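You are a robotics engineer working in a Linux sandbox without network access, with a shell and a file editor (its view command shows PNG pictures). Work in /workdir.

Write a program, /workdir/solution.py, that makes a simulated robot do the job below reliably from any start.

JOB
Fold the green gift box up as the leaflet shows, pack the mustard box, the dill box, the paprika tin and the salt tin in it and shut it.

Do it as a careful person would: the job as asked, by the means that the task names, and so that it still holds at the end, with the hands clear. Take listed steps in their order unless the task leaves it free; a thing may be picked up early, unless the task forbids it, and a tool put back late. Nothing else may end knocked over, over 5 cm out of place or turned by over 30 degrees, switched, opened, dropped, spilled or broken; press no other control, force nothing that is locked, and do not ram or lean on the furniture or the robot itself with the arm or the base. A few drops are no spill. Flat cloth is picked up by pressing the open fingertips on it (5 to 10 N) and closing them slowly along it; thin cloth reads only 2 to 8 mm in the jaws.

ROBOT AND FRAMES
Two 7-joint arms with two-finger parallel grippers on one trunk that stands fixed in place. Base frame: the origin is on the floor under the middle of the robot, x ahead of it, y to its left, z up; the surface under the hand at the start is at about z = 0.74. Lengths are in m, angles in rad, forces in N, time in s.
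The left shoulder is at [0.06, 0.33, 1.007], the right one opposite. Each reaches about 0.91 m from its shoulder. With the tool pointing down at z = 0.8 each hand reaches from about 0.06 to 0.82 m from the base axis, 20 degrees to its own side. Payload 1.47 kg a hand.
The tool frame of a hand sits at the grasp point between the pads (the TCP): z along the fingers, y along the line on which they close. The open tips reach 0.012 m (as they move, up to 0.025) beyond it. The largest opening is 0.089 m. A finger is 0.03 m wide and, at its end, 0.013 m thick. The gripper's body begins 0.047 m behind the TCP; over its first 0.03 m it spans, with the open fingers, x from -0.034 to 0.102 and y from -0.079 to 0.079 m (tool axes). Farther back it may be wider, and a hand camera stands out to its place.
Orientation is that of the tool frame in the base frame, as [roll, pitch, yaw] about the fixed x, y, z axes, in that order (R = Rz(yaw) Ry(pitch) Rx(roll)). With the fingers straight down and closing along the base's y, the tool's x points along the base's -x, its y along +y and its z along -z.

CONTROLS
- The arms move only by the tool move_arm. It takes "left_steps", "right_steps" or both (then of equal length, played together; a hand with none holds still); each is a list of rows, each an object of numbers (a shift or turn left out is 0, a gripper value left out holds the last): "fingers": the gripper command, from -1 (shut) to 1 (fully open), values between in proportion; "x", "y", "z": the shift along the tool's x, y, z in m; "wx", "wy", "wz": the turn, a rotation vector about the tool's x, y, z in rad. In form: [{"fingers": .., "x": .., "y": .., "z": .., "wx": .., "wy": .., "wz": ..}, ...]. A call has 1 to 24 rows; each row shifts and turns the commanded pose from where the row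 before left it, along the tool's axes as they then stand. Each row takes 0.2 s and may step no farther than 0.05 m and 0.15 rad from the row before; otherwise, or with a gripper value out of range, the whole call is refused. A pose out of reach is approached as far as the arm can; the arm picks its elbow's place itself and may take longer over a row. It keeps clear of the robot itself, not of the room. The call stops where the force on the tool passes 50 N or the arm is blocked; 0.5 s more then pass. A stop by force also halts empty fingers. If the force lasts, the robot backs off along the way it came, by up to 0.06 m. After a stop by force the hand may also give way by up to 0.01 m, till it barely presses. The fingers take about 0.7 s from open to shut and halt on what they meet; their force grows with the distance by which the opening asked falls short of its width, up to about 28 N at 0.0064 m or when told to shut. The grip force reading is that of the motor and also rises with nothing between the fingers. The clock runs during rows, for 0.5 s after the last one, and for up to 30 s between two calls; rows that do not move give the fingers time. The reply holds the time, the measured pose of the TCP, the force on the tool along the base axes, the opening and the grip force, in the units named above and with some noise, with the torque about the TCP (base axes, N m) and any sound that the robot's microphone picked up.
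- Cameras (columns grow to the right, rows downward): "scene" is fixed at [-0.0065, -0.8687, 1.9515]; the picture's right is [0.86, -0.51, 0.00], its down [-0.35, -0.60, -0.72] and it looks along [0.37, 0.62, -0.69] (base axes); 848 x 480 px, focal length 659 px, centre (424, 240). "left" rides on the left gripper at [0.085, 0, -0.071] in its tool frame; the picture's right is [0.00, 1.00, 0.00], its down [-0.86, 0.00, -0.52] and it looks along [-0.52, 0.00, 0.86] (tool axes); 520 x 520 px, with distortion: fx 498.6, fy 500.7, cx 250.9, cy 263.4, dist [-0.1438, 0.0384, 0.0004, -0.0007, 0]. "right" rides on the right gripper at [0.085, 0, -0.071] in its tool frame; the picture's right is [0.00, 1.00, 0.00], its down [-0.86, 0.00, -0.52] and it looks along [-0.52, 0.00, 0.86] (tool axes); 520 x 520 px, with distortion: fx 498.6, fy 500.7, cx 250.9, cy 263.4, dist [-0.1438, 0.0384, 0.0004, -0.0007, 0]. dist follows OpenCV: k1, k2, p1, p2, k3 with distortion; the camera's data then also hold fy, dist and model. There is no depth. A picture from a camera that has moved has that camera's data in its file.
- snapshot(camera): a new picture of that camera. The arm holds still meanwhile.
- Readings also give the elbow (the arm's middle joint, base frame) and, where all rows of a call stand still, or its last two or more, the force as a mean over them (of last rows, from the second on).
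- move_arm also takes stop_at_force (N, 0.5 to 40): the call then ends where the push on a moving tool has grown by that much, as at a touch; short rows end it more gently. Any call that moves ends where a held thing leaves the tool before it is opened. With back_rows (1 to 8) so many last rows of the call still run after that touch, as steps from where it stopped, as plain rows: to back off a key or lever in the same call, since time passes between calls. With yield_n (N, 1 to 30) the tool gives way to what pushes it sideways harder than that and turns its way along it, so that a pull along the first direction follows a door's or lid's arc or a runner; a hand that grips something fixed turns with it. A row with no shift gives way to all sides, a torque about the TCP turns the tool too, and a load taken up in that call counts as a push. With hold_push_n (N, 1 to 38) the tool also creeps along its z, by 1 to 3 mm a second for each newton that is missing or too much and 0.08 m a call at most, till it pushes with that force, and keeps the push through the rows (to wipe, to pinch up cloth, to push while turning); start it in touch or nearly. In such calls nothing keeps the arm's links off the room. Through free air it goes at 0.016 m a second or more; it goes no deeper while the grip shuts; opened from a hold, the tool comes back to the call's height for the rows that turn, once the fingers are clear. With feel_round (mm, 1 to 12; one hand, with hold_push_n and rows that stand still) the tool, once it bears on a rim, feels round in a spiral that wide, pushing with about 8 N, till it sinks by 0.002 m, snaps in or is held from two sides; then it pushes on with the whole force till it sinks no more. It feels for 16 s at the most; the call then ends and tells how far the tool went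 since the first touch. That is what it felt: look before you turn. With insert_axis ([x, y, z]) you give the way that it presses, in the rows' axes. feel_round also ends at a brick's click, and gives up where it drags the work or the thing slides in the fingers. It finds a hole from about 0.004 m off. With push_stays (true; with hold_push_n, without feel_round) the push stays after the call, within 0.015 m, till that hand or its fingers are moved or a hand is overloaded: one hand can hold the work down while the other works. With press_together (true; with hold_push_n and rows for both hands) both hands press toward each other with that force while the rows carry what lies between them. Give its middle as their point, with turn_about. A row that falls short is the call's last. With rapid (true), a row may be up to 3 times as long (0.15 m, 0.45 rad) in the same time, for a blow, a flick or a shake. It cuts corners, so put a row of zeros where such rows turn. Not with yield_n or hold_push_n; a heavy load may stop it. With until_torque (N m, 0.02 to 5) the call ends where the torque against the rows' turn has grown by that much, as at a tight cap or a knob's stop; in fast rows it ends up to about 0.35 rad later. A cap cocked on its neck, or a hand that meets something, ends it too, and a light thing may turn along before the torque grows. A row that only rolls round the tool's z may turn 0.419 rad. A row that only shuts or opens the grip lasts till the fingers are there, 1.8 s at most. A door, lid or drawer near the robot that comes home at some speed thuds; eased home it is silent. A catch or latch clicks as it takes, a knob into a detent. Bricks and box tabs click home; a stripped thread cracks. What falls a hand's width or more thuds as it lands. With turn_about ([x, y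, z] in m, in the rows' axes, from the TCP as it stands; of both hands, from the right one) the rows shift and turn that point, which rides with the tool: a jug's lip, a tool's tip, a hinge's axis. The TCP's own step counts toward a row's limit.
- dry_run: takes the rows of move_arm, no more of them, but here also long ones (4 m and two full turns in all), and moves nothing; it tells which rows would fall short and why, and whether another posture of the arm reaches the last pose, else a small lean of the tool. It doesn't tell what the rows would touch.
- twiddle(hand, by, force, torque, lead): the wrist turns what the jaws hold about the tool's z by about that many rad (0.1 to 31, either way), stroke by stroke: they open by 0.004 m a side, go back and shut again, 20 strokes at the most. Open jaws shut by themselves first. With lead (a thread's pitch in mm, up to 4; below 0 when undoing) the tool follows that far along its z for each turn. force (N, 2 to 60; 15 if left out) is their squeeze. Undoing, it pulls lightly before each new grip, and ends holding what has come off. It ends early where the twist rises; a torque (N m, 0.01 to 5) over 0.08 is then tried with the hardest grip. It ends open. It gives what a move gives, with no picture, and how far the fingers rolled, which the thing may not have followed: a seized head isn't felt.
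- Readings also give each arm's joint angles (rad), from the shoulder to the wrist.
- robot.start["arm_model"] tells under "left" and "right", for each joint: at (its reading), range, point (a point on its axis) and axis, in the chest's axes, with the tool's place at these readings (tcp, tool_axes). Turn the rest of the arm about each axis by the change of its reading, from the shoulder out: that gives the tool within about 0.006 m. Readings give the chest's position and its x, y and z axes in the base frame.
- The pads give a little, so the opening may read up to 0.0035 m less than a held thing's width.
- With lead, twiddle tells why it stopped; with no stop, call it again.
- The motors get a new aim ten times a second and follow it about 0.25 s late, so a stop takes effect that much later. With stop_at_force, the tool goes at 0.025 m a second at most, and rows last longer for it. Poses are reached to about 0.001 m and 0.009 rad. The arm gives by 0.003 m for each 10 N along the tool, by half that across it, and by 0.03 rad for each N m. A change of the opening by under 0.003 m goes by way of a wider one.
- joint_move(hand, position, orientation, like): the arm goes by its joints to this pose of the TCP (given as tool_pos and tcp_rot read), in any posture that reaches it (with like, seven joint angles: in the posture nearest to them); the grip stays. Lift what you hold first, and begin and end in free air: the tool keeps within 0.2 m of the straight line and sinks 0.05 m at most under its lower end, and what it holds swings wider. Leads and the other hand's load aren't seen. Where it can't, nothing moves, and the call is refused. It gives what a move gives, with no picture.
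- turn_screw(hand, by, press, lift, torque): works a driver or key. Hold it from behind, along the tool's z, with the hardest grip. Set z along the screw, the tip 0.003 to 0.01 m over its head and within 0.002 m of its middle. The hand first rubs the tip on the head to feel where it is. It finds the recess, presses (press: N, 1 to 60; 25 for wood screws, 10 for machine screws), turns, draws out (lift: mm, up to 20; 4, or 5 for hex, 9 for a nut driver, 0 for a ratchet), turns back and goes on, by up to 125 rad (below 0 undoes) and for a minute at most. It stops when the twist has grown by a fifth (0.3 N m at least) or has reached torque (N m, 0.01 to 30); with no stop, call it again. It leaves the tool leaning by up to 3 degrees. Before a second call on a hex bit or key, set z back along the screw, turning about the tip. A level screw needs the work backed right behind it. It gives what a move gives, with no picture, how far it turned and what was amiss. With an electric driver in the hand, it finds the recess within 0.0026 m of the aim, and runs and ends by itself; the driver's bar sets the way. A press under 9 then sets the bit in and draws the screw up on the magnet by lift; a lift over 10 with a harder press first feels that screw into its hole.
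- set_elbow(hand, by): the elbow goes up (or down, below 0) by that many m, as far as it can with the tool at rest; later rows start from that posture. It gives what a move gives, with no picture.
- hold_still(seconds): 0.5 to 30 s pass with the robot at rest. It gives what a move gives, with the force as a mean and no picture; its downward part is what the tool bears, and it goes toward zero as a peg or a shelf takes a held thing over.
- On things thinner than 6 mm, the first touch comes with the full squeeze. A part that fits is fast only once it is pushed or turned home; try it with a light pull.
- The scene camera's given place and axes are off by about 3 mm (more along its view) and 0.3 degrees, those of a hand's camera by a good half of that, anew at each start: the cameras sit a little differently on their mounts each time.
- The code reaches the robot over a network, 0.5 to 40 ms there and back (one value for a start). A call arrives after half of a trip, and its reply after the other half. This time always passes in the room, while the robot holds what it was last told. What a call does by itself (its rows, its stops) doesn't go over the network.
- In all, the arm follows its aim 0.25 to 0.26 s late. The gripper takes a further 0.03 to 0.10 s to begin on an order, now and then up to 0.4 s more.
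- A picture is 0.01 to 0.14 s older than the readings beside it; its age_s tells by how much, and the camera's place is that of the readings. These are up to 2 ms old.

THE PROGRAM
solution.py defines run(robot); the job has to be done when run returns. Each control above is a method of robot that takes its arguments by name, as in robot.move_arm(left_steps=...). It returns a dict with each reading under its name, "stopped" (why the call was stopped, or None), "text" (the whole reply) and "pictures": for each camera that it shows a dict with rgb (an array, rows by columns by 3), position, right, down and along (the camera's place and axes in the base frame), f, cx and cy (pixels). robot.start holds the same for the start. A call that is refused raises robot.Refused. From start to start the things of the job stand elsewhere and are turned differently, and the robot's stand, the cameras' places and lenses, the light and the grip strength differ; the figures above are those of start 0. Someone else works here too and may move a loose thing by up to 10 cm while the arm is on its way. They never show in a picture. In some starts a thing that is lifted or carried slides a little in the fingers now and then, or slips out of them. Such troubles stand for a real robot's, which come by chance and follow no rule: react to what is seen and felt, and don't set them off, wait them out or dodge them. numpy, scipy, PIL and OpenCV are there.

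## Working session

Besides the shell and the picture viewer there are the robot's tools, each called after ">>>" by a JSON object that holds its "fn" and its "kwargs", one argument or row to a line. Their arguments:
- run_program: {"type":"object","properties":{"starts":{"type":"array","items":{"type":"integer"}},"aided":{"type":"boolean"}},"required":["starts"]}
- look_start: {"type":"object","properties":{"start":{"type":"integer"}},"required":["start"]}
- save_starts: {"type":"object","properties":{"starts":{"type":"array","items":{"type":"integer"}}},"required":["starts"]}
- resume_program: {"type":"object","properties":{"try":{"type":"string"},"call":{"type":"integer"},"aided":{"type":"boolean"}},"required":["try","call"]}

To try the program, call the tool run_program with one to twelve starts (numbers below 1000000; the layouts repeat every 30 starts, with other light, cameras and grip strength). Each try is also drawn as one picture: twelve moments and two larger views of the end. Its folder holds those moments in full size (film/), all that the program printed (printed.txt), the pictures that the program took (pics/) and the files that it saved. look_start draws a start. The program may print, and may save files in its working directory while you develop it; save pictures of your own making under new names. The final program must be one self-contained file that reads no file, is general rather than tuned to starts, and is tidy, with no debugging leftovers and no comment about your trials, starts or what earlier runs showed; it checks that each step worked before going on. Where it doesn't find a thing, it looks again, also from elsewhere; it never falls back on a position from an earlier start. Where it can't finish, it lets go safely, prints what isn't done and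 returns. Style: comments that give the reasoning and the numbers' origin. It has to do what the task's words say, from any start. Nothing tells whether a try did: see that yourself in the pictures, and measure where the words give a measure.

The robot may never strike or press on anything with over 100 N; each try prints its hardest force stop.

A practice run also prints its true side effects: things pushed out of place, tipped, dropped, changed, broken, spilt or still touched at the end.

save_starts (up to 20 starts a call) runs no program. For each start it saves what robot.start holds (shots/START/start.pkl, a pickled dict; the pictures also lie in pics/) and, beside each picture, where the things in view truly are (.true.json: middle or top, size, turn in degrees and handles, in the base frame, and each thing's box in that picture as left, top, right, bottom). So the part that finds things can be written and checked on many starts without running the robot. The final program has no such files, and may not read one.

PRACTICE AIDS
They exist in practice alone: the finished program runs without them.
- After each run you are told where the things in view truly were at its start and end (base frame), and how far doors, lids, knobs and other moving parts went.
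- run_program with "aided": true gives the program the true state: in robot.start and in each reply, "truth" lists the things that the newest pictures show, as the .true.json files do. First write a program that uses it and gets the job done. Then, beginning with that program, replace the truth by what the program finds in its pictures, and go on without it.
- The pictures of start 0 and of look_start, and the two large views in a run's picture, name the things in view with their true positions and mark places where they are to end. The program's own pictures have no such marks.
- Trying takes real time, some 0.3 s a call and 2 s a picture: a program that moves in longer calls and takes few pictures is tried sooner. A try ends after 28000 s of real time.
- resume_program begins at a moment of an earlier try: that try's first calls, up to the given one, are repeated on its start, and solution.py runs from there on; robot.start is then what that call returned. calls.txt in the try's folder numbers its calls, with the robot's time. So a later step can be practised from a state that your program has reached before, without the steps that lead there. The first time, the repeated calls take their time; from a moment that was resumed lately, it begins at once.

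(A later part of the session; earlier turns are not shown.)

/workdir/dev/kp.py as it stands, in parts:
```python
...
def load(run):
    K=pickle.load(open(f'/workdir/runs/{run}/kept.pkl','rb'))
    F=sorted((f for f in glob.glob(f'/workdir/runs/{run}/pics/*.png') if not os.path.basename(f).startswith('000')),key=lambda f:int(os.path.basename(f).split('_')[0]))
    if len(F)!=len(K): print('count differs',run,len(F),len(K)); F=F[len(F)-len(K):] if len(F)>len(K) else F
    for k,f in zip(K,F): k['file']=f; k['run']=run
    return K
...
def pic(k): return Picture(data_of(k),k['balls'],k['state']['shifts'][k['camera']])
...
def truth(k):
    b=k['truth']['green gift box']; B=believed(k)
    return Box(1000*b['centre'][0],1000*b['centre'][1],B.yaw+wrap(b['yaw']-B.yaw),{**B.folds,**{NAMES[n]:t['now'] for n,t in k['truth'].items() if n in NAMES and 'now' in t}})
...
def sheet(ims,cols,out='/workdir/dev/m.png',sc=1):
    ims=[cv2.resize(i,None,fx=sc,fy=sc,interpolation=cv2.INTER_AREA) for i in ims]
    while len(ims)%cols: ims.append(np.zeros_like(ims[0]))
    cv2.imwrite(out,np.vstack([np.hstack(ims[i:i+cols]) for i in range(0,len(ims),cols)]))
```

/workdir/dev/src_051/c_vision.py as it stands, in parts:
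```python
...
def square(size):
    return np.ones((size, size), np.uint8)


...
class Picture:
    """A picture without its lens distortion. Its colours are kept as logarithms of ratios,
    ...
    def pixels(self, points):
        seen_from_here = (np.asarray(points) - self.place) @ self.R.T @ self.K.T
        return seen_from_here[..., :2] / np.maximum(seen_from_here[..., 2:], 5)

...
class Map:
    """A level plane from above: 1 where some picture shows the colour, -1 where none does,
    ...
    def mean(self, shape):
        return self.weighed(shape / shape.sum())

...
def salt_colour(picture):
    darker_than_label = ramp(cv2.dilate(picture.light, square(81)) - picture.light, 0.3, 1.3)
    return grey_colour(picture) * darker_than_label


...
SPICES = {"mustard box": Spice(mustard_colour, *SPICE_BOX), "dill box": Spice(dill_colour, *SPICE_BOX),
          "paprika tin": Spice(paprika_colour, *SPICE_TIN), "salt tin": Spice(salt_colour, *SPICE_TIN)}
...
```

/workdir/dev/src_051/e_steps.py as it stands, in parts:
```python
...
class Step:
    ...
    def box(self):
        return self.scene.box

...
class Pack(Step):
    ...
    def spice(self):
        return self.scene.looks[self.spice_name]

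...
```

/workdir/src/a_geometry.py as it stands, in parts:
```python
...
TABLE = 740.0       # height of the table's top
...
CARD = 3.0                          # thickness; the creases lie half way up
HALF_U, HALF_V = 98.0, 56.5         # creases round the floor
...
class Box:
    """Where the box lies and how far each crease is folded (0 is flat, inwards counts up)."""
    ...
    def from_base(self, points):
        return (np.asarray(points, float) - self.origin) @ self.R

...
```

View /workdir/runs/052_start144/film.png

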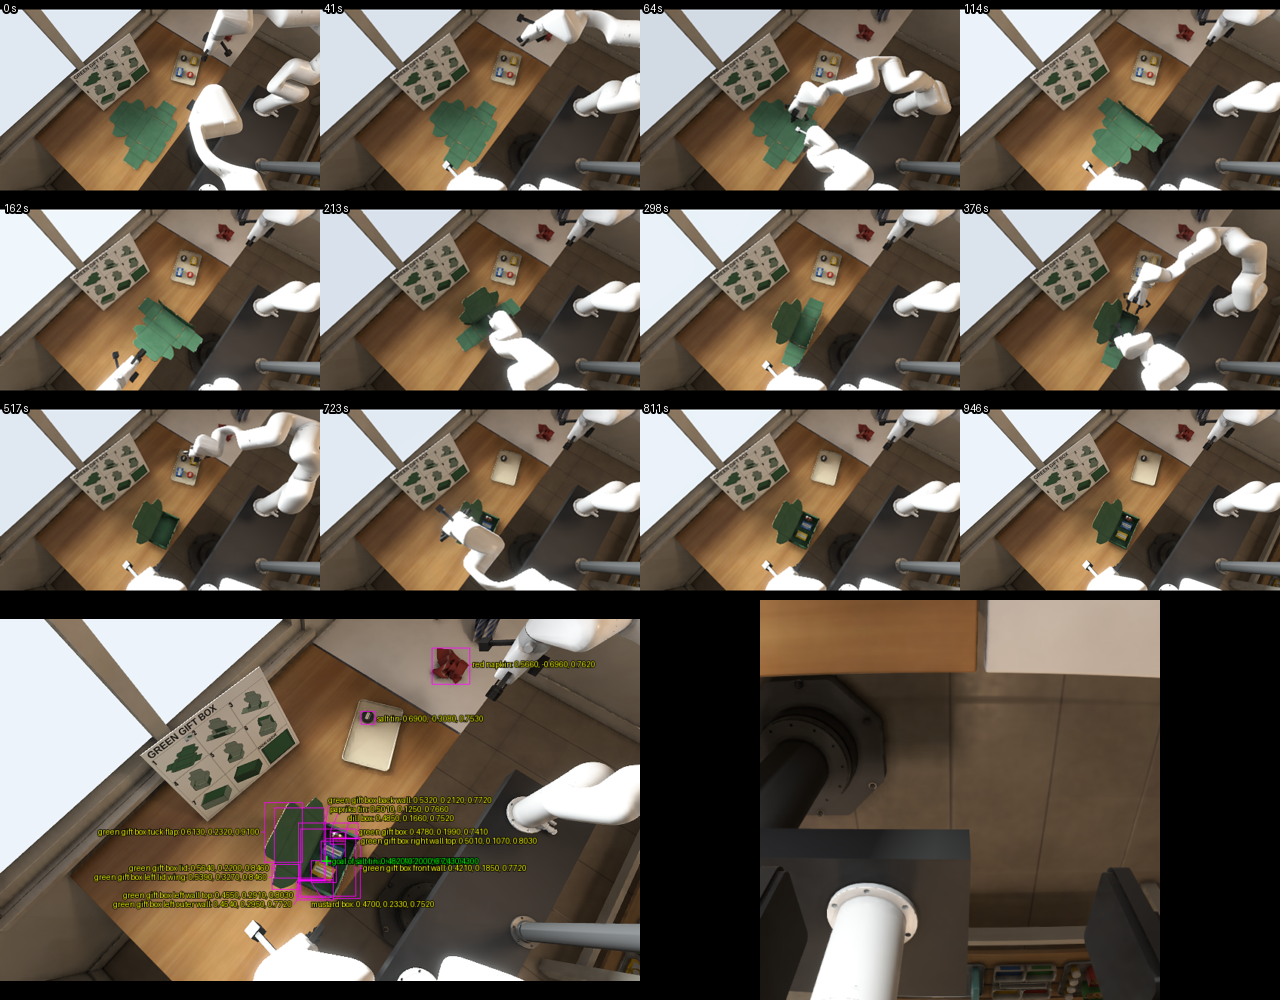

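```bash
cd /workdir; cp -r src dev/src_052; cp solution.py dev/solution_052.py; ls runs/052_start144 runs/052_start144/pics | tr '\n' ' '; echo; tail -120 runs/052_start144/calls.txt | cut -c1-170
```

```text
runs/052_start144: calls.txt film film.png pics printed.txt solution.py  runs/052_start144/pics: 000_left.json 000_left.png 000_right.json 000_right.png 000_scene.json 000_scene.png 001_left.json 001_left.png 002_right.json 002_right.png 003_scene.json 003_scene.png 008_left.json 008_left.png 010_left.json 010_left.png 014_right.json 014_right.png 016_right.json 016_right.png 019_right.json 019_right.png 023_right.json 023_right.png 056_left.json 056_left.png 060_left.json 060_left.png 069_left.json 069_left.png 074_right.json 074_right.png 100_left.json 100_left.png 105_left.json 105_left.png 125_left.json 125_left.png 130_left.json 130_left.png 139_left.json 139_left.png 143_right.json 143_right.png 171_left.json 171_left.png 177_right.json 177_right.png 185_right.json 185_right.png 190_left.json 190_left.png 217_right.json 217_right.png 235_right.json 235_right.png 262_right.json 262_right.png 267_right.json 267_right.png 287_left.json 287_left.png 307_left.json 307_left.png 312_right.json 312_right.png 316_right.json 316_right.png 323_right.json 323_right.png 330_right.json 330_right.png 333_right.json 333_right.png 342_right.json 342_right.png 349_right.json 349_right.png 353_right.json 353_right.png 365_right.json 365_right.png 368_left.json 368_left.png 372_right.json 372_right.png 374_right.json 374_right.png 376_right.json 376_right.png 379_left.json 379_left.png 382_left.json 382_left.png 385_right.json 385_right.png 387_right.json 387_right.png 389_right.json 389_right.png 392_left.json 392_left.png 396_right.json 396_right.png 399_left.json 399_left.png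 402_right.json 402_right.png 404_right.json 404_right.png 406_right.json 406_right.png 410_left.json 410_left.png 412_left.json 412_left.png 415_right.json 415_right.png 417_right.json 417_right.png 419_right.json 419_right.png 423_left.json 423_left.png 426_right.json 426_right.png 429_left.json 429_left.png 432_right.json 432_right.png 434_right.json 434_right.png 436_right.json 436_right.png 440_left.json 440_left.png 442_left.json 442_left.png 445_right.json 445_right.png 447_right.json 447_right.png 449_right.json 449_right.png 452_left.json 452_left.png 456_right.json 456_right.png 459_left.json 459_left.png 462_right.json 462_right.png 464_right.json 464_right.png 466_right.json 466_right.png 469_left.json 469_left.png 471_left.json 471_left.png 475_right.json 475_right.png 477_right.json 477_right.png 479_right.json 479_right.png 482_left.json 482_left.png 485_right.json 485_right.png 
316 593.0 s move_arm
317 594.8 s move_arm
318 595.9 s move_arm
319 597.3 s move_arm
320 600.6 s joint_move
321 601.5 s move_arm
322 601.6 s snapshot
323 604.6 s joint_move
324 606.1 s joint_move
325 606.1 s snapshot
326 613.9 s joint_move
327 615.6 s joint_move
328 615.7 s snapshot
329 622.0 s joint_move
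330 622.0 s snapshot
331 631.2 s joint_move
332 631.3 s snapshot
333 640.0 s joint_move
334 642.3 s joint_move
335 642.4 s snapshot
336 648.8 s joint_move
337 648.8 s snapshot
338 654.7 s joint_move
339 657.0 s joint_move
340 657.0 s snapshot
341 663.3 s joint_move
342 663.3 s snapshot
343 670.8 s joint_move
344 670.8 s snapshot
345 677.2 s joint_move
346 679.6 s joint_move
347 679.6 s snapshot
348 685.8 s joint_move
349 688.0 s joint_move
350 688.0 s snapshot
351 690.9 s joint_move
352 693.2 s joint_move
353 693.2 s snapshot
354 699.7 s joint_move
355 702.0 s joint_move
356 702.1 s snapshot
357 708.6 s joint_move
358 708.6 s snapshot
359 715.2 s joint_move
360 715.2 s snapshot
361 721.1 s joint_move
362 723.4 s joint_move
363 723.4 s snapshot
364 730.2 s joint_move
365 730.2 s snapshot
366 737.2 s joint_move
367 738.8 s joint_move
368 738.8 s snapshot
369 745.5 s joint_move
370 745.6 s snapshot
371 752.6 s joint_move
372 752.6 s snapshot
373 760.6 s joint_move
374 762.3 s joint_move
375 762.3 s snapshot
376 770.0 s joint_move
377 773.0 s joint_move
378 773.0 s snapshot
379 776.9 s joint_move
380 778.4 s joint_move
381 778.4 s snapshot
382 786.6 s joint_move
383 789.0 s joint_move
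384 789.0 s snapshot
385 795.0 s joint_move
386 795.1 s snapshot
387 802.2 s joint_move
388 802.2 s snapshot
389 810.5 s joint_move
390 812.9 s joint_move
391 812.9 s snapshot
392 821.1 s joint_move
393 821.2 s snapshot
394 826.8 s joint_move
395 829.1 s joint_move
396 829.2 s snapshot
397 836.2 s joint_move
398 836.3 s snapshot
399 841.8 s joint_move
400 841.8 s snapshot
401 847.7 s joint_move
402 850.0 s joint_move
403 850.0 s snapshot
404 856.5 s joint_move
405 859.4 s joint_move
406 859.5 s snapshot
407 862.8 s joint_move
408 864.3 s joint_move
409 864.4 s snapshot
410 871.2 s joint_move
411 873.5 s joint_move
412 873.5 s snapshot
413 878.6 s joint_move
414 878.6 s snapshot
415 885.2 s joint_move
416 885.2 s snapshot
417 892.6 s joint_move
418 894.4 s joint_move
419 894.4 s snapshot
420 900.2 s joint_move
421 900.2 s snapshot
422 907.2 s joint_move
423 908.8 s joint_move
424 908.8 s snapshot
425 915.5 s joint_move
426 915.5 s snapshot
427 922.3 s joint_move
428 922.3 s snapshot
429 930.2 s joint_move
430 932.5 s joint_move
431 932.5 s snapshot
432 940.9 s joint_move
433 943.2 s joint_move
434 943.2 s snapshot
435 946.2 s joint_move
```

```bash
cd /workdir; sed -n 296,322p runs/052_start144/calls.txt | cut -c1-200; python - <<'EOF'
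from PIL import Image
ims=[Image.open(f'runs/052_start144/pics/{n}.png').convert('RGB') for n in ('349_right','353_right','365_right','368_left')]
W=Image.new('RGB',(1040,1040))
for i,im in enumerate(ims): W.paste(im,((i%2)*520,(i//2)*520))
W.save('dev/m144.png')
EOF
```

```text
296 551.6 s move_arm
297 557.2 s move_arm
298 561.0 s move_arm
299 562.9 s move_arm
300 563.0 s snapshot
301 564.5 s move_arm
302 566.3 s move_arm
303 567.4 s move_arm
304 569.0 s move_arm
305 572.3 s joint_move
306 573.5 s move_arm
307 573.5 s snapshot
308 576.3 s move_arm
309 578.5 s joint_move
310 578.5 s snapshot
311 580.5 s move_arm
312 584.2 s move_arm
313 585.2 s move_arm
314 586.5 s move_arm
315 592.1 s move_arm
316 593.0 s move_arm
317 594.8 s move_arm
318 595.9 s move_arm
319 597.3 s move_arm
320 600.6 s joint_move
321 601.5 s move_arm
322 601.6 s snapshot
```

View /workdir/dev/m144.png

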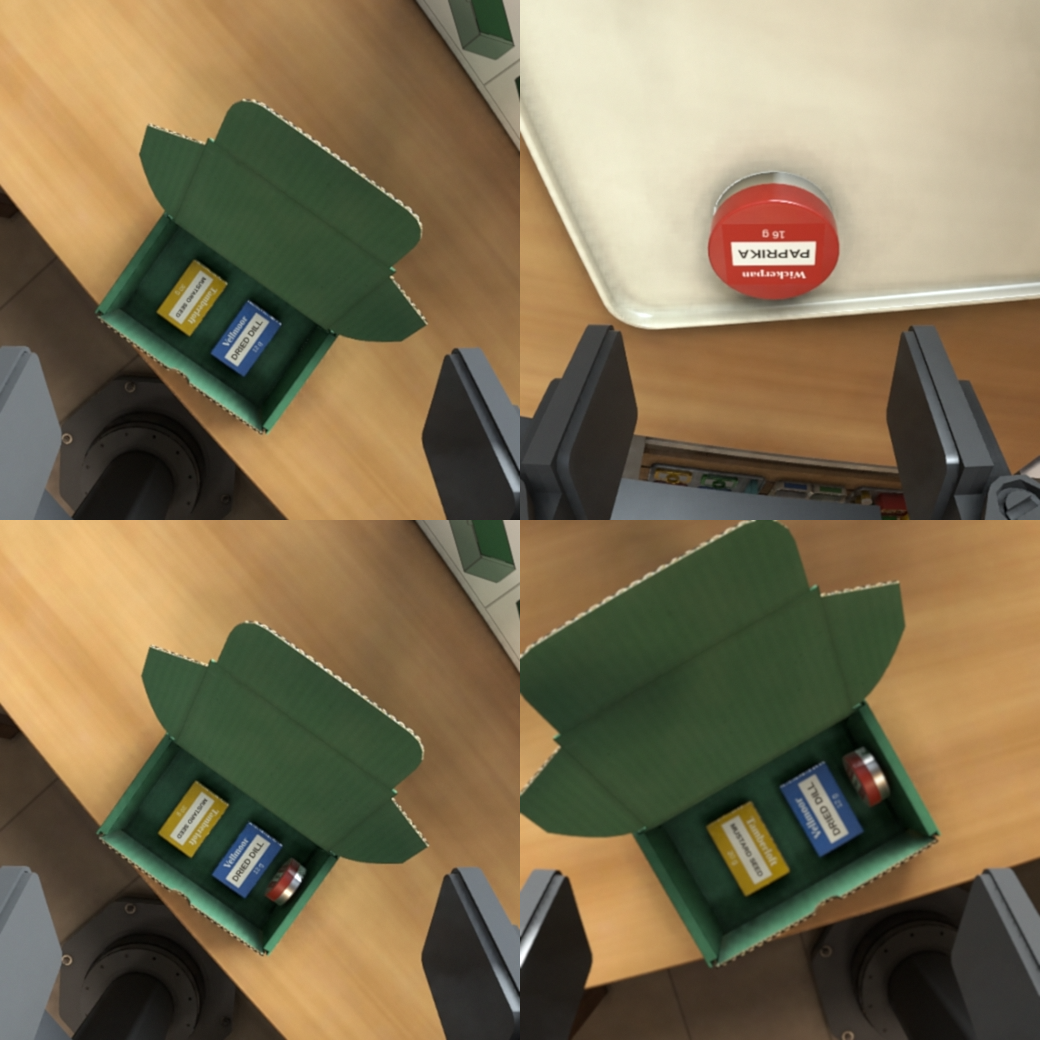

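```bash
cd /workdir; cat src/z_dev.py | head -140; cat dev/mk.sh; for r in runs/04[0-9]_* runs/05[01]_*; do [ -f $r/log.txt ] && grep -H -i -E "held thing|slipped out" $r/log.txt | grep -i -v "front wall" | cut -c1-200; done | head -60
```

```text
import os, time, sys, pickle
np.set_printoptions(precision=1, suppress=True, linewidth=170)
START = int(os.getcwd().split('start')[-1]) if 'start' in os.getcwd() else -1
SUBSTITUTE = False
def log(*a):
    with open('log.txt', 'a') as f: f.write(' '.join(map(str, a)) + '\n')
NAMES = {'front wall': 'front', 'back wall': 'back', 'lid': 'lid', 'tuck flap': 'tuck'}
for s_, n_ in ((-1, 'left'), (1, 'right')):
    for a_, b_ in (('front ear', 'front ear'), ('back ear', 'back ear'), ('lid wing', 'wing'), ('outer wall', 'outer'), ('wall top', 'strip'), ('inner wall', 'inner')):
        NAMES[n_ + ' ' + a_] = (b_, s_)
SHORT = {v: ''.join(w[0] for w in k.split()) for k, v in NAMES.items()}
TRUE_NAME = {v: k for k, v in NAMES.items()}
I_ = lambda v: ','.join('%d' % round(float(x)) for x in v)
class Spy:
    """passes calls on, collects truth"""
    def __init__(s, robot):
        s.r = robot; s.start = dict(robot.start); s.Refused = robot.Refused; s.truth = {}; s.n = 0; s.seen = {}; s.lines = set(); s.kept = []
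        for k, v in FIXED.items(): s.start.setdefault(k, v)
        s.take(robot.start); s.scene = None; s.places = {}
    def take(s, r):
        s.fresh = []
        for t in r.get('truth', []):
            n = t['name'].replace('green gift box ', ''); s.truth[n] = t; s.fresh.append(n)
        for line in r.get('text', '').split('\n'):
            if not re.match(r'(t|chest \w+|(left|right)_(tool_pos|tcp_rot|ft_force|wrist_torque|opening|gripper_force|joint angles|elbow|mean force)):', line) and line.strip():
                key = re.sub(r'[-\d.]+', '', line)
                if key not in s.lines or 'heard' in line or 'reach' in line:
                    s.lines.add(key); log('   TEXT', line[:160])
        if r.get('stopped') and 'as was asked' not in r['stopped']: log('   STOP', r['stopped'][:100])
        return r
    def changes(s):
        T = s.truth; out = []
        for n in T:
            if 'now' in T[n] and n in NAMES and abs(T[n]['now'] - s.seen.get(n, 0)) >= 0.9:
                s.seen[n] = T[n]['now']; out.append('%s=%.0f' % (SHORT[NAMES[n]], s.seen[n]))
            if n in SPICES and 'centre' in T[n]:
                p = 1000 * np.array(T[n]['centre'])
                if np.abs(p - s.places.setdefault(n, p)).max() > 2.5:
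                    s.places[n] = p; out.append('%s@%s/%.0f' % (n[0], I_(s.scene.box.from_base(p)), T[n].get('tilt', 0)))
        return ' '.join(out)
    def true_place(s):
        b = s.truth.get('green gift box')
        return None if not b else vec(1000 * b['centre'][0], 1000 * b['centre'][1], b['yaw'])
    def off(s, B):
        p = s.true_place()
        return '' if p is None or B is None else 'box ' + I_([*B.from_base([*p[:2], TABLE])[:2], wrap(p[2] - B.yaw), s.truth['green gift box'].get('tilt', 0)])
    def __getattr__(s, name):
        def f(**kw):
            s.n += 1
            try: r = s.take(getattr(s.r, name)(**kw))
            except s.Refused as e:
                s.n -= 1; log('FAILED refused', name, str(e)[:200]); raise
            if name == 'joint_move' and np.abs(np.array(r[kw['hand'] + '_joint angles']) - kw['like']).max() > 0.3: log('FAILED posture', r[kw['hand'] + '_joint angles'], np.round(kw['like'], 2).tolist())
            chain, fr = [], sys._getframe(1)
            while fr:
                chain.append(fr); fr = fr.f_back
            names = [c.f_code.co_name for c in chain]
            via = [n for n in names if n not in ('call', 'send', 'f', 'survey_', 'carry_out', 'carry_out_', 'run', 'run_', 'done_', 'act_', '<module>')][:3]
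            line = next((c.f_lineno for c in chain if c.f_code.co_name in ('act', 'slide_box')), 0)
            B = s.scene.box if s.scene and s.scene.box else Box(0, 0, 0)
            if name == 'snapshot':
                log('%d snap %s %s' % (s.n, kw['camera'], '<'.join(via[1:])), s.changes())
            else:
                h = kw['hand'] if 'hand' in kw else 'left' if 'left_steps' in kw else 'right' if 'right_steps' in kw else s.hand
                s.hand = h
                R = Rotation.from_euler('xyz', r[h + '_tcp_rot']).as_matrix(); o = 1000 * r[h + '_opening']
                tip = 1000 * np.array(r[h + '_tool_pos']) + R[:, 2] * tip_length(min(o, 89))
                log('%d t%.0f %s:%d %s' % (s.n, r['t'], '<'.join(via[:2]), line, h[0]), I_(B.from_base(tip)), 'F', I_(np.array(r[h + '_ft_force']) @ B.R), 'o%.0f' % o,
                    'H%.0f' % r[OTHER[h] + '_ft_force'][2], s.off(B), s.changes())
                with open('elbows.txt', 'a') as f_: f_.write(repr((s.n, s.step, '<'.join(via[:2]), h, *([list(map(float, r[g + k])) for k in ('_elbow', '_joint angles', '_tool_pos', '_tcp_rot')] for g in (h, OTHER[h])))) + '\n')
            return r
        return f
    hand = "left"; step = None
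def state_of(scene):
    B = scene.box
    return dict(box=B and (B.x, B.y, B.yaw, dict(B.folds)), edge=scene.edge, tray=scene.tray, spices=dict(scene.spices), shifts=dict(scene.shifts), busy=set(scene.busy))
_init, _picture, _survey, _carry_out, _run, _find_blank, _find_tray, _best_place = Scene.__init__, Scene.picture, Scene.survey, carry_out, run, Scene.find_blank, Scene.find_tray, best_place
def init_(s, robot):
    _init(s, robot); robot.scene = s
Scene.__init__ = init_
def picture_(s, camera):
    spy = s.arms.robot; p = _picture(s, camera); names = []; fr = sys._getframe(1)
    while fr: names.append(fr.f_code.co_name); fr = fr.f_back
    spy.kept.append(dict(n=spy.n, camera=camera, balls=np.vstack([s.arms.balls(h) for h in OTHER]), state=state_of(s), truth=dict(spy.truth), fresh=list(spy.fresh), via=names[:6], step=getattr(spy, 'step', None)))
    pickle.dump(spy.kept, open('kept.pkl', 'wb'))
    return p
Scene.picture = picture_
def survey_(s, hand, creases=(), *a, **k):
    spy = s.arms.robot; t = time.process_time(); before = s.box; failure = None
    try: p = _survey(s, hand, creases, *a, **k)
    except Failed as e:
        if not (SUBSTITUTE and spy.truth): raise
        failure = e; p = s.picture(hand)
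    spy.kept[-1]['creases'] = list(creases); spy.kept[-1]['result'] = state_of(s)['box']
    if s.box.folds.get('back', 0) > 60: creases = list(dict.fromkeys([*creases, 'lid']))
    true = {c: spy.truth[TRUE_NAME[c]]['now'] for c in creases if TRUE_NAME[c] in spy.fresh}
    log('SURVEY', I_([s.box.x, s.box.y, s.box.yaw]), spy.off(s.box), ' '.join('%s=%.0f(%s)' % (SHORT[c], s.box.folds.get(c, 0), '%.0f' % true[c] if c in true else '?') for c in creases), 'cpu%.1f' % (time.process_time() - t))
    if spy.truth:
        place = spy.true_place(); wrong = {c: a for c, a in true.items() if abs(a - s.box.folds.get(c, 0)) > 15}
        if failure or wrong or np.linalg.norm(place[:2] - (s.box.x, s.box.y)) > 6:
            log('VISION-ERR', failure, wrong)
            if SUBSTITUTE: s.box = before.at(place[0], place[1], before.yaw + wrap(place[2] - before.yaw)).folded(true)
    return p
Scene.survey = survey_
def find_blank_(s):
    _find_blank(s); log('BLANK', I_([s.box.x, s.box.y, s.box.yaw]), s.arms.robot.off(s.box), 'edge', s.edge, s.shifts['left'], s.shifts['right'], 'cpu%.0f' % time.process_time())
Scene.find_blank = find_blank_
def find_tray_(s):
    _find_tray(s); T = s.arms.robot.truth
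    log('TRAY', s.tray, *(n[0] + ' ' + (I_(p[:2] - 1000 * np.array(T[n]['centre'][:2])) if n in T else I_(p)) for n, p in s.spices.items()), 'cpu%.0f' % time.process_time())
Scene.find_tray = find_tray_
def best_place(scene, steps):
    t = time.process_time(); b = _best_place(scene, steps); log('PLACE', I_([b.x, b.y, b.yaw]), 'cpu%.1f' % (time.process_time() - t)); return b
def carry_out(scene, steps):
    spy = scene.arms.robot; spy.step = steps[0].name
    log('STEP', steps[0].name, 'call', spy.n, 'cpu%.0f' % time.process_time())
    spy.__dict__.setdefault('states', {})[spy.n] = dict(state_of(scene), left=len(steps), holding=dict(scene.arms.holding)); pickle.dump(spy.states, open('states.pkl', 'wb'))
    return _carry_out(scene, steps)
def failed_init(s, m):
    Exception.__init__(s, m)
    if 'come out' not in m: log('FAILED', m)
Failed.__init__ = failed_init
def run(robot):
    spy = Spy(robot)
    try: (experiment if 'experiment' in globals() else _run)(spy)
    finally: log('END cpu%.0f' % time.process_time())
_pdone0 = Pack.done
def pdone0_(s):
    r = _pdone0(s); T = s.arms.robot.truth.get(s.spice_name); p = s.arms.robot.true_place()
    if T and p is not None:
        q = s.box.at(*p).from_base(1000 * np.array(T['centre']))
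        if not r or np.abs(q - s.slot - (0, 2, -9)).max() > 5: log('PACKED', s.spice_name, r, s.in_box, I_([*q, wrap(T.get('yaw', 0) - s.box.yaw - 90), T.get('tilt', 0)]))
    elif not r: log('PACKED', s.spice_name, r, s.in_box)
    return r
Pack.done = pdone0_
#!/bin/bash
# mk.sh [experiment.py ...] : dev build
cd /workdir; cat src/[a-h]_*.py src/y_fixed.py src/z_dev.py "$@" > solution.py; python -c "import ast;ast.parse(open('solution.py').read())"; date +%T
runs/040_start11/log.txt:   TEXT stopped in row 3 (right hand): the held thing left the tool; the commanded pose is now the measured one
runs/040_start11/log.txt:   STOP stopped in row 3 (right hand): the held thing left the tool; the commanded pose is now the measured 
runs/040_start11/log.txt:   TEXT stopped in row 2 (left hand): the held thing left the tool; the commanded pose is now the measured one
runs/040_start11/log.txt:   STOP stopped in row 2 (left hand): the held thing left the tool; the commanded pose is now the measured o
runs/040_start16/log.txt:   TEXT stopped in row 19 (right hand): the held thing left the tool; the commanded pose is now the measured one
runs/040_start16/log.txt:   STOP stopped in row 19 (right hand): the held thing left the tool; the commanded pose is now the measured
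runs/040_start16/log.txt:   TEXT stopped in row 1 (left hand): the held thing left the tool; the commanded pose is now the measured one
runs/040_start16/log.txt:   STOP stopped in row 1 (left hand): the held thing left the tool; the commanded pose is now the measured o
runs/040_start25/log.txt:   TEXT stopped in row 16 (left hand): the held thing left the tool; the commanded pose is now the measured one
runs/040_start25/log.txt:   STOP stopped in row 16 (left hand): the held thing left the tool; the commanded pose is now the measured 
runs/040_start25/log.txt:   STOP stopped in row 14 (left hand): the held thing left the tool; the commanded pose is now the measured 
runs/040_start25/log.txt:   STOP stopped in row 16 (left hand): the held thing left the tool; the commanded pose is now the measured 
runs/040_start25/log.txt:   STOP stopped in row 3 (left hand): the held thing left the tool; the commanded pose is now the measured o
runs/040_start25/log.txt:   STOP stopped in row 2 (left hand): the held thing left the tool; the commanded pose is now the measured o
runs/040_start25/log.txt:   STOP stopped in row 2 (left hand): the held thing left the tool; the commanded pose is now the measured o
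runs/040_start25/log.txt:   STOP stopped in row 3 (left hand): the held thing left the tool; the commanded pose is now the measured o
runs/040_start25/log.txt:   STOP stopped in row 3 (left hand): the held thing left the tool; the commanded pose is now the measured o
runs/040_start25/log.txt:   STOP stopped in row 3 (left hand): the held thing left the tool; the commanded pose is now the measured o
runs/040_start25/log.txt:   STOP stopped in row 2 (left hand): the held thing left the tool; the commanded pose is now the measured o
runs/040_start25/log.txt:   STOP stopped in row 3 (left hand): the held thing left the tool; the commanded pose is now the measured o
runs/040_start25/log.txt:   STOP stopped in row 3 (left hand): the held thing left the tool; the commanded pose is now the measured o
runs/040_start25/log.txt:   STOP stopped in row 3 (left hand): the held thing left the tool; the commanded pose is now the measured o
runs/040_start25/log.txt:   STOP stopped in row 3 (left hand): the held thing left the tool; the commanded pose is now the measured o
runs/040_start25/log.txt:   STOP stopped in row 3 (left hand): the held thing left the tool; the commanded pose is now the measured o
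runs/040_start25/log.txt:   STOP stopped in row 3 (left hand): the held thing left the tool; the commanded pose is now the measured o
runs/040_start25/log.txt:   STOP stopped in row 3 (left hand): the held thing left the tool; the commanded pose is now the measured o
runs/040_start27/log.txt:   TEXT stopped in row 3 (left hand): the held thing left the tool; the commanded pose is now the measured one
runs/040_start27/log.txt:   STOP stopped in row 3 (left hand): the held thing left the tool; the commanded pose is now the measured o
runs/040_start27/log.txt:   STOP stopped in row 3 (left hand): the held thing left the tool; the commanded pose is now the measured o
runs/040_start27/log.txt:   TEXT stopped in row 3 (right hand): the held thing left the tool; the commanded pose is now the measured one
runs/040_start27/log.txt:   STOP stopped in row 3 (right hand): the held thing left the tool; the commanded pose is now the measured 
runs/040_start27/log.txt:FAILED the right hand was stopped in row 3 (right hand): the held thing left the tool; the commanded pose is now the measured one
runs/040_start7/log.txt:   TEXT stopped in row 8 (left hand): the held thing left the tool; the commanded pose is now the measured one
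runs/040_start7/log.txt:   STOP stopped in row 8 (left hand): the held thing left the tool; the commanded pose is now the measured o
runs/040_start7/log.txt:   TEXT stopped in row 3 (right hand): the held thing left the tool; the commanded pose is now the measured one
runs/040_start7/log.txt:   STOP stopped in row 3 (right hand): the held thing left the tool; the commanded pose is now the measured 
runs/040_start8/log.txt:   TEXT stopped in row 6 (right hand): the held thing left the tool; the commanded pose is now the measured one
runs/040_start8/log.txt:   STOP stopped in row 6 (right hand): the held thing left the tool; the commanded pose is now the measured 
runs/040_start8/log.txt:FAILED the right hand was stopped in row 6 (right hand): the held thing left the tool; the commanded pose is now the measured one
runs/041_start25/log.txt:   TEXT stopped in row 7 (left hand): the held thing left the tool; the commanded pose is now the measured one
runs/041_start25/log.txt:   STOP stopped in row 7 (left hand): the held thing left the tool; the commanded pose is now the measured o
runs/042_start15/log.txt:   TEXT stopped in row 3 (left hand): the held thing left the tool; the commanded pose is now the measured one
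runs/042_start15/log.txt:   STOP stopped in row 3 (left hand): the held thing left the tool; the commanded pose is now the measured o
runs/042_start19/log.txt:   TEXT stopped in row 2 (left hand): the held thing left the tool; the commanded pose is now the measured one
runs/042_start19/log.txt:   STOP stopped in row 2 (left hand): the held thing left the tool; the commanded pose is now the measured o
runs/042_start21/log.txt:   TEXT stopped in row 5 (right hand): the held thing left the tool; the commanded pose is now the measured one
runs/042_start21/log.txt:   STOP stopped in row 5 (right hand): the held thing left the tool; the commanded pose is now the measured 
runs/042_start22/log.txt:   TEXT stopped in row 3 (left hand): the held thing left the tool; the commanded pose is now the measured one
runs/042_start22/log.txt:   STOP stopped in row 3 (left hand): the held thing left the tool; the commanded pose is now the measured o
runs/042_start22/log.txt:   STOP stopped in row 19 (left hand): the held thing left the tool; the commanded pose is now the measured 
runs/042_start25/log.txt:   TEXT stopped in row 12 (left hand): the held thing left the tool; the commanded pose is now the measured one
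runs/042_start25/log.txt:   STOP stopped in row 12 (left hand): the held thing left the tool; the commanded pose is now the measured 
runs/042_start25/log.txt:   STOP stopped in row 2 (left hand): the held thing left the tool; the commanded pose is now the measured o
runs/042_start25/log.txt:   STOP stopped in row 3 (left hand): the held thing left the tool; the commanded pose is now the measured o
runs/042_start25/log.txt:   STOP stopped in row 3 (left hand): the held thing left the tool; the commanded pose is now the measured o
runs/042_start8/log.txt:   TEXT stopped in row 19 (right hand): the held thing left the tool; the commanded pose is now the measured one
runs/042_start8/log.txt:   STOP stopped in row 19 (right hand): the held thing left the tool; the commanded pose is now the measured
runs/046_start13/log.txt:   TEXT stopped in row 3 (left hand): the held thing left the tool; the commanded pose is now the measured one
runs/046_start13/log.txt:   STOP stopped in row 3 (left hand): the held thing left the tool; the commanded pose is now the measured o
runs/046_start19/log.txt:   TEXT stopped in row 2 (right hand): the held thing left the tool; the commanded pose is now the measured one
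```

```bash
cd /workdir; python - <<'EOF'
import glob,re,os
n=0;packs=0
for d in sorted(glob.glob('runs/0[345][0-9]_*')):
    p=d+'/log.txt'
    if not os.path.exists(p): continue
    L=open(p).read().split('\n'); step=None; had=False
    for i,l in enumerate(L):
        if l.startswith('STEP'):
            step=l
            if 'pack the mustard' in l: had=True
        if step and 'pack the' in step and l.startswith('   STOP') and 'held thing' in l:
            print(d[5:], step[5:24], '|', l[8:30], '|', L[i+1][:150])
    n+=had
print(n,'tries that packed')
EOF
```

```text
033_start29 pack the mustard bo | stopped in row 4 (righ | 237 t518 move<act:1531 r 398,207,88 F -1,0,-1 o0 H0 box 42,10,11,0 
033_start6 pack the mustard bo | stopped in row 3 (righ | 251 t543 move<withdraw:0 r 381,163,54 F 0,1,2 o0 H-1 box 18,-1,3,0 m@416,185,13/0
037_start1 pack the paprika ti | stopped in row 23 (rig | 296 t670 move<travel:1592 r 199,2,83 F 1,0,0 o36 H1 box 0,0,0,0 p@218,10,9/0
037_start1 pack the paprika ti | stopped in row 2 (righ | 330 t750 move<travel:1592 r 33,-15,99 F 2,1,1 o37 H0 box 3,0,0,0 
038_start20 pack the salt tin c | stopped in row 2 (righ | 315 t674 move<travel:1589 r 421,99,83 F 1,-1,0 o37 H-0 box 1,1,0,0 s@426,97,13/0
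039_start18 pack the salt tin c | stopped in row 3 (righ | 298 t687 move<act:1602 r 163,-1,85 F -3,-2,0 o36 H-1 box 0,1,-1,0 
040_start27 pack the salt tin c | stopped in row 3 (righ | 314 t651 move<travel:1617 r 307,100,81 F -1,0,0 o37 H-0 box 1,-1,0,0 s@318,104,13/0
040_start8 pack the dill box c | stopped in row 6 (righ | 250 t552 move<act:1618 r 33,2,86 F 0,0,0 o36 H-0 box 0,0,-1,0 d@123,2,9/0
046_start19 pack the mustard bo | stopped in row 2 (righ | 271 t552 move<act:1626 r 181,0,87 F -4,-1,-1 o33 H-1 box 0,0,1,0 
79 tries that packed
```

```bash
cd /workdir; ls -t dev/*.py | head -20; cat src/y_fixed.py | cut -c1-300; grep -l "def experiment" dev/*.py | xargs ls -t | head -3; f=$(grep -l "def experiment" dev/*.py | xargs ls -t | head -1); cat $f; cat dev/ed.py; cat dev/kp.py | head -50; cat runs/052_start144/pics/365_right.json
```

```text
dev/solution_052.py
dev/t_way2.py
dev/t_shut.py
dev/plan.py
dev/fake.py
dev/t_way.py
dev/t_rim.py
dev/t_over.py
dev/x_sab2.py
dev/x_jm.py
dev/t_elbow.py
dev/x_short.py
dev/x_room.py
dev/t_raise.py
dev/x_drag.py
dev/x_cur.py
dev/x_sab3.py
dev/t_inbox.py
dev/t_pack.py
dev/t_gap2.py

FIXED = {'arm_model': {'left': {'at': [0.69482, -0.24417, -0.24295, 2.07485, -0.06039, 1.30463, -2.66634], 'range': [[-3.05433, 3.05433], [-2.02458, 2.05949], [-3.05433, 3.05433], [-0.05236, 3.15905], [-3.05433, 3.05433], [-1.65806, 3.10669], [-3.05433, 3.05433]], 'point': [[0.06, 0.33, 0.0], [0.06,
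dev/x_jm.py
dev/x_room.py
dev/x_drag.py
def experiment(spy):
    scene = Scene(spy); a = scene.arms; r = spy.r
    def jm(hand, pose, q=None):
        q = a.chains[hand].solve(pose) if q is None else q
        t = a.reading['t']; q0 = a.joints(hand)
        try:
            a.reading = r.joint_move(hand=hand, position=(pose.p / 1000).tolist(), orientation=Rotation.from_matrix(pose.R).as_euler('xyz').tolist(), like=q.tolist())
        except r.Refused as e:
            print('refused', e); return
        a.aim[hand] = pose
        with np.printoptions(precision=2):
            print(hand, 'dt %.1f' % (a.reading['t'] - t), 'dq %.2f' % np.abs(q - q0).max(), 'err', a.pose(hand).p - pose.p, np.degrees(turn_between(pose.R, a.pose(hand).R)), 'q-like', a.joints(hand) - q, 'H', a.force(OTHER[hand])[2], a.reading['stopped'],
              [l for l in a.reading['text'].split('\n') if not re.match(r'(t|chest \w+|(left|right)_[a-z_ ]+):', l) and l.strip()])
    for h in OTHER: jm(h, Pose(vec(380, 440 * SIDE_OF[h], 1040), axes(-UP, U)))
    p = Pose(vec(480, -60, TABLE + 27), axes(-UP, U), 0)
    a.grip('right', 0); jm('right', shifted(p, 60 * UP)); a.move('right', [p]); a.hold_down('right', -22 * UP)
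    g = Pose(vec(400, 400, 850), axes(leaning((0.26, 0.97), 62), UP))
    jm('left', g); jm('left', shifted(g, 20 * UP)); jm('left', shifted(g, 80 * UP))
    pk = Pose(vec(380, 440, 1040), axes(-UP, U)); jm('left', pk)
    q = a.joints('left'); qf = a.chains['left'].near(pk, q) * [1, -1, 1, 1, 1, 1, 1] + vec(-2.6, 0, 2.6, 0, 0, 0, 0)
    jm('left', pk, qf); jm('left', g); jm('left', pk)
    jm('left', Pose(vec(420, 200, 1080), axes(-UP, -V))); jm('left', Pose(vec(420, 200, 1080), axes(-UP, V))); jm('left', Pose(vec(420, 200, 1080), axes(-UP, -U+.3*V)));  jm('left', Pose(vec(420, 200, 1080), axes(-UP, -U-.3*V)))
    a.move('right', [shifted(p, 60 * UP)])
def sub(name, old, new, count=1):
    import glob
    path = glob.glob('/workdir/src/%s_*.py' % name)[0]
    s = open(path).read()
    assert s.count(old) == count, (path, old[:60], s.count(old))
    open(path, 'w').write(s.replace(old, new))
def between(name, first, last, new):
    """replaces from `first` up to (not including) `last`"""
    import glob
    path = glob.glob('/workdir/src/%s_*.py' % name)[0]
    s = open(path).read()
    assert s.count(first) == 1, (first, s.count(first))
    i = s.index(first); j = s.index(last, i + 1) if last else len(s)
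    open(path, 'w').write(s[:i] + new + s[j:])
# kept pictures of a run, with the truth
import sys,os,glob,json,pickle,time,cv2,numpy as np
np.set_printoptions(precision=1,suppress=True,linewidth=170)
S={}
for f in sorted(glob.glob('/workdir/src/[a-f]_*.py')): exec(compile(open(f).read(),f,'exec'),S)
globals().update(S)
NAMES = {'front wall': 'front', 'back wall': 'back', 'lid': 'lid', 'tuck flap': 'tuck'}
for s_, n_ in ((-1, 'left'), (1, 'right')):
    for a_, b_ in (('front ear', 'front ear'), ('back ear', 'back ear'), ('lid wing', 'wing'), ('outer wall', 'outer'), ('wall top', 'strip'), ('inner wall', 'inner')):
        NAMES[n_ + ' ' + a_] = (b_, s_)
SHORT = {v: ''.join(w[0] for w in k.split()) for k, v in NAMES.items()}
def load(run):
    K=pickle.load(open(f'/workdir/runs/{run}/kept.pkl','rb'))
    F=sorted((f for f in glob.glob(f'/workdir/runs/{run}/pics/*.png') if not os.path.basename(f).startswith('000')),key=lambda f:int(os.path.basename(f).split('_')[0]))
    if len(F)!=len(K): print('count differs',run,len(F),len(K)); F=F[len(F)-len(K):] if len(F)>len(K) else F
    for k,f in zip(K,F): k['file']=f; k['run']=run
    return K
def data_of(k):
    d=json.load(open(k['file'][:-3]+'json')); d['rgb']=cv2.imread(k['file'])[...,::-1].copy(); return d
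def pic(k): return Picture(data_of(k),k['balls'],k['state']['shifts'][k['camera']])
def believed(k): return Box(*k['state']['box'])
def truth(k):
    b=k['truth']['green gift box']; B=believed(k)
    return Box(1000*b['centre'][0],1000*b['centre'][1],B.yaw+wrap(b['yaw']-B.yaw),{**B.folds,**{NAMES[n]:t['now'] for n,t in k['truth'].items() if n in NAMES and 'now' in t}})
def err(B,T): return np.r_[T.from_base(B.origin)[:2],wrap(B.yaw-T.yaw)]
def overlay(k,boxes=(),colour=False,label=''):
    P=pic(k); im=np.clip(P.rgb[...,::-1]*1.3,0,255).astype(np.uint8).copy()
    if colour: im=np.dstack([(card_colour(P)*200).astype(np.uint8)]*3)
    im[P.seen==0]=im[P.seen==0]//2+np.uint8([40,0,40])
    for B,c in zip(boxes,((0,0,255),(0,255,255))):
        for f in card_faces(B,P.place): cv2.polylines(im,[np.round(16*P.pixels(f)).astype(np.int32)],True,c,1,cv2.LINE_AA,4)
    cv2.putText(im,'%s %d %s'%(k['run'][4:],k['n'],label),(4,16),0,0.5,(0,255,255)); return im
def sheet(ims,cols,out='/workdir/dev/m.png',sc=1):
    ims=[cv2.resize(i,None,fx=sc,fy=sc,interpolation=cv2.INTER_AREA) for i in ims]
    while len(ims)%cols: ims.append(np.zeros_like(ims[0]))
    cv2.imwrite(out,np.vstack([np.hstack(ims[i:i+cols]) for i in range(0,len(ims),cols)]))
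{"position": [0.5361, 0.2238, 1.2676], "right": [0.7589, -0.6512, -0.0001], "down": [-0.6512, -0.7589, -0.0028], "along": [0.0018, 0.0021, -1.0], "f": 498.6, "cx": 250.9, "cy": 263.4, "fy": 500.7, "dist": [-0.1438, 0.0384, 0.0004, -0.0007, 0], "model": "radial", "age_s": 0.044}
```

```bash
cd /workdir/dev; python - <<'EOF'
from ed import *
open('/workdir/src/c_vision.py','a').write('''

def search_upended(picture, spice, box):
    """The top of a spice that stands on its edge or leans in the box, or None. It is then only a patch of its colour."""
    z = TABLE + CARD + spice.width
    view = Map([picture], spice.colour, z - 6, box.origin[:2], (115, 115), 1.5)
    points = np.dstack([view.x, view.y, np.full(view.x.shape, z)])
    inside = (np.abs(box.from_base(points)[..., :2]) < (HALF_U - 8, HALF_V - 3)).all(axis=2)
    patch = cv2.morphologyEx(np.uint8(inside & (view.values > 0)), cv2.MORPH_OPEN, square(4))   # print is thinner
    return points[patch > 0].mean(axis=0) if patch.sum() * view.cell ** 2 > 120 else None     # a tin's lid gives 350 mm2
''')
EOF
cat > t_up.py <<'EOF'
from kp import *
def P(f):
    d=json.load(open(f[:-3]+'json')); d['rgb']=cv2.imread(f)[...,::-1].copy(); return Picture(d,[],np.zeros(3))
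B=Box(478,199,-76)
def area(p,sp,box):
    z=TABLE+CARD+sp.width
    view = Map([p], sp.colour, z - 6, box.origin[:2], (115, 115), 1.5)
    points = np.dstack([view.x, view.y, np.full(view.x.shape, z)])
    inside = (np.abs(box.from_base(points)[..., :2]) < (HALF_U - 8, HALF_V - 3)).all(axis=2)
    return cv2.morphologyEx(np.uint8(inside & (view.values > 0)), cv2.MORPH_OPEN, square(4)).sum()*2.25
for n in ('349_right','365_right','368_left','396_right'):
    p=P(f'/workdir/runs/052_start144/pics/{n}.png')
    print(n,[(name[0],area(p,s,B), (lambda r: None if r is None else B.from_base(r))(search_upended(p,s,B))) for name,s in SPICES.items()])
print('true',B.from_base((501,125,766)))
# the spices that are still to come must not be seen in the box
worst={}
for d in sorted(glob.glob('/workdir/runs/05[01]_*')):
    for k in load(os.path.basename(d)):
        if k['step'] and k['step'].startswith('pack') and 'survey' in k['via']:
            p=pic(k); names=list(SPICES); i=names.index(k['step'][9:])
            for name in names[i+1:]: worst.setdefault(name,[]).append(area(p,SPICES[name],truth(k)))
for n,a in worst.items(): print(n,len(a),np.sort(a)[-6:])
EOF
OMP_NUM_THREADS=1 python t_up.py
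```

```text
349_right [('m', np.float64(1881.0), array([-37.9,   2.9,  45. ])), ('d', np.float64(1984.5), array([27.3,  1.3, 45. ])), ('p', np.float64(0.0), None), ('s', np.float64(0.0), None)]
365_right [('m', np.float64(1901.25), array([-37.9,   3.6,  45. ])), ('d', np.float64(1984.5), array([27.5,  1.1, 45. ])), ('p', np.float64(366.75), array([68.8,  4. , 49. ])), ('s', np.float64(155.25), array([72.5, 11.8, 49. ]))]
368_left [('m', np.float64(1809.0), array([-34.5,   4.5,  45. ])), ('d', np.float64(1631.25), array([31.1,  0.9, 45. ])), ('p', np.float64(398.25), array([71.4,  6.6, 49. ])), ('s', np.float64(110.25), None)]
396_right [('m', np.float64(1860.75), array([-38.2,   2.8,  45. ])), ('d', np.float64(1991.25), array([27.4,  1.7, 45. ])), ('p', np.float64(369.0), array([68.6,  4.7, 49. ])), ('s', np.float64(90.0), None)]
true [77.4  4.4 26. ]
dill box 46 [0. 0. 0. 0. 0. 0.]
paprika tin 68 [0. 0. 0. 0. 0. 0.]
salt tin 93 [297.  301.5 434.2 447.8 542.2 567. ]
```

```bash
cd /workdir/dev; cat > t_up2.py <<'EOF'
from kp import *
def patch(p,sp,box):
    z=TABLE+CARD+sp.width
    view = Map([p], sp.colour, z - 6, box.origin[:2], (115, 115), 1.5)
    points = np.dstack([view.x, view.y, np.full(view.x.shape, z)])
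    inside = (np.abs(box.from_base(points)[..., :2]) < (HALF_U - 8, HALF_V - 3)).all(axis=2)
    return cv2.morphologyEx(np.uint8(inside & (view.values > 0)), cv2.MORPH_OPEN, square(4)).sum()*2.25
R=[];pos=[]
for d in sorted(glob.glob('/workdir/runs/05[01]_*')):
    for k in load(os.path.basename(d)):
        if k['step'] and k['step'].startswith('pack') and 'survey' in k['via']:
            (R if 'salt' not in k['step'] else pos).append((patch(pic(k),SPICES['salt tin'],truth(k)),k))
R.sort(key=lambda r:-r[0]); print([round(r[0]) for r in R[:25]]); print(sorted(round(r[0]) for r in pos))
ims=[]
for a,k in R[:6:2]+pos[:1]:
    p=pic(k); c=p.pixels(truth(k).origin).astype(int); sl=np.s_[max(c[1]-130,0):max(c[1]-130,0)+260,max(c[0]-130,0):max(c[0]-130,0)+260]
    ims+= [np.clip(p.rgb[...,::-1]*1.5,0,255).astype(np.uint8)[sl], np.dstack([(salt_colour(p)*255).astype(np.uint8)]*3)[sl]]
sheet(ims,4)
EOF
OMP_NUM_THREADS=1 python t_up2.py
```

```text
[567, 542, 448, 434, 302, 297, 297, 225, 225, 223, 220, 214, 214, 214, 180, 173, 164, 158, 142, 133, 112, 0, 0, 0, 0]
[1357, 1388, 1393, 1406, 1408, 1431, 1480, 1483, 1485, 1498, 1521, 1523, 1555, 1557, 1577, 1584, 1586, 1616, 1748, 1757, 1778, 1948]
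```

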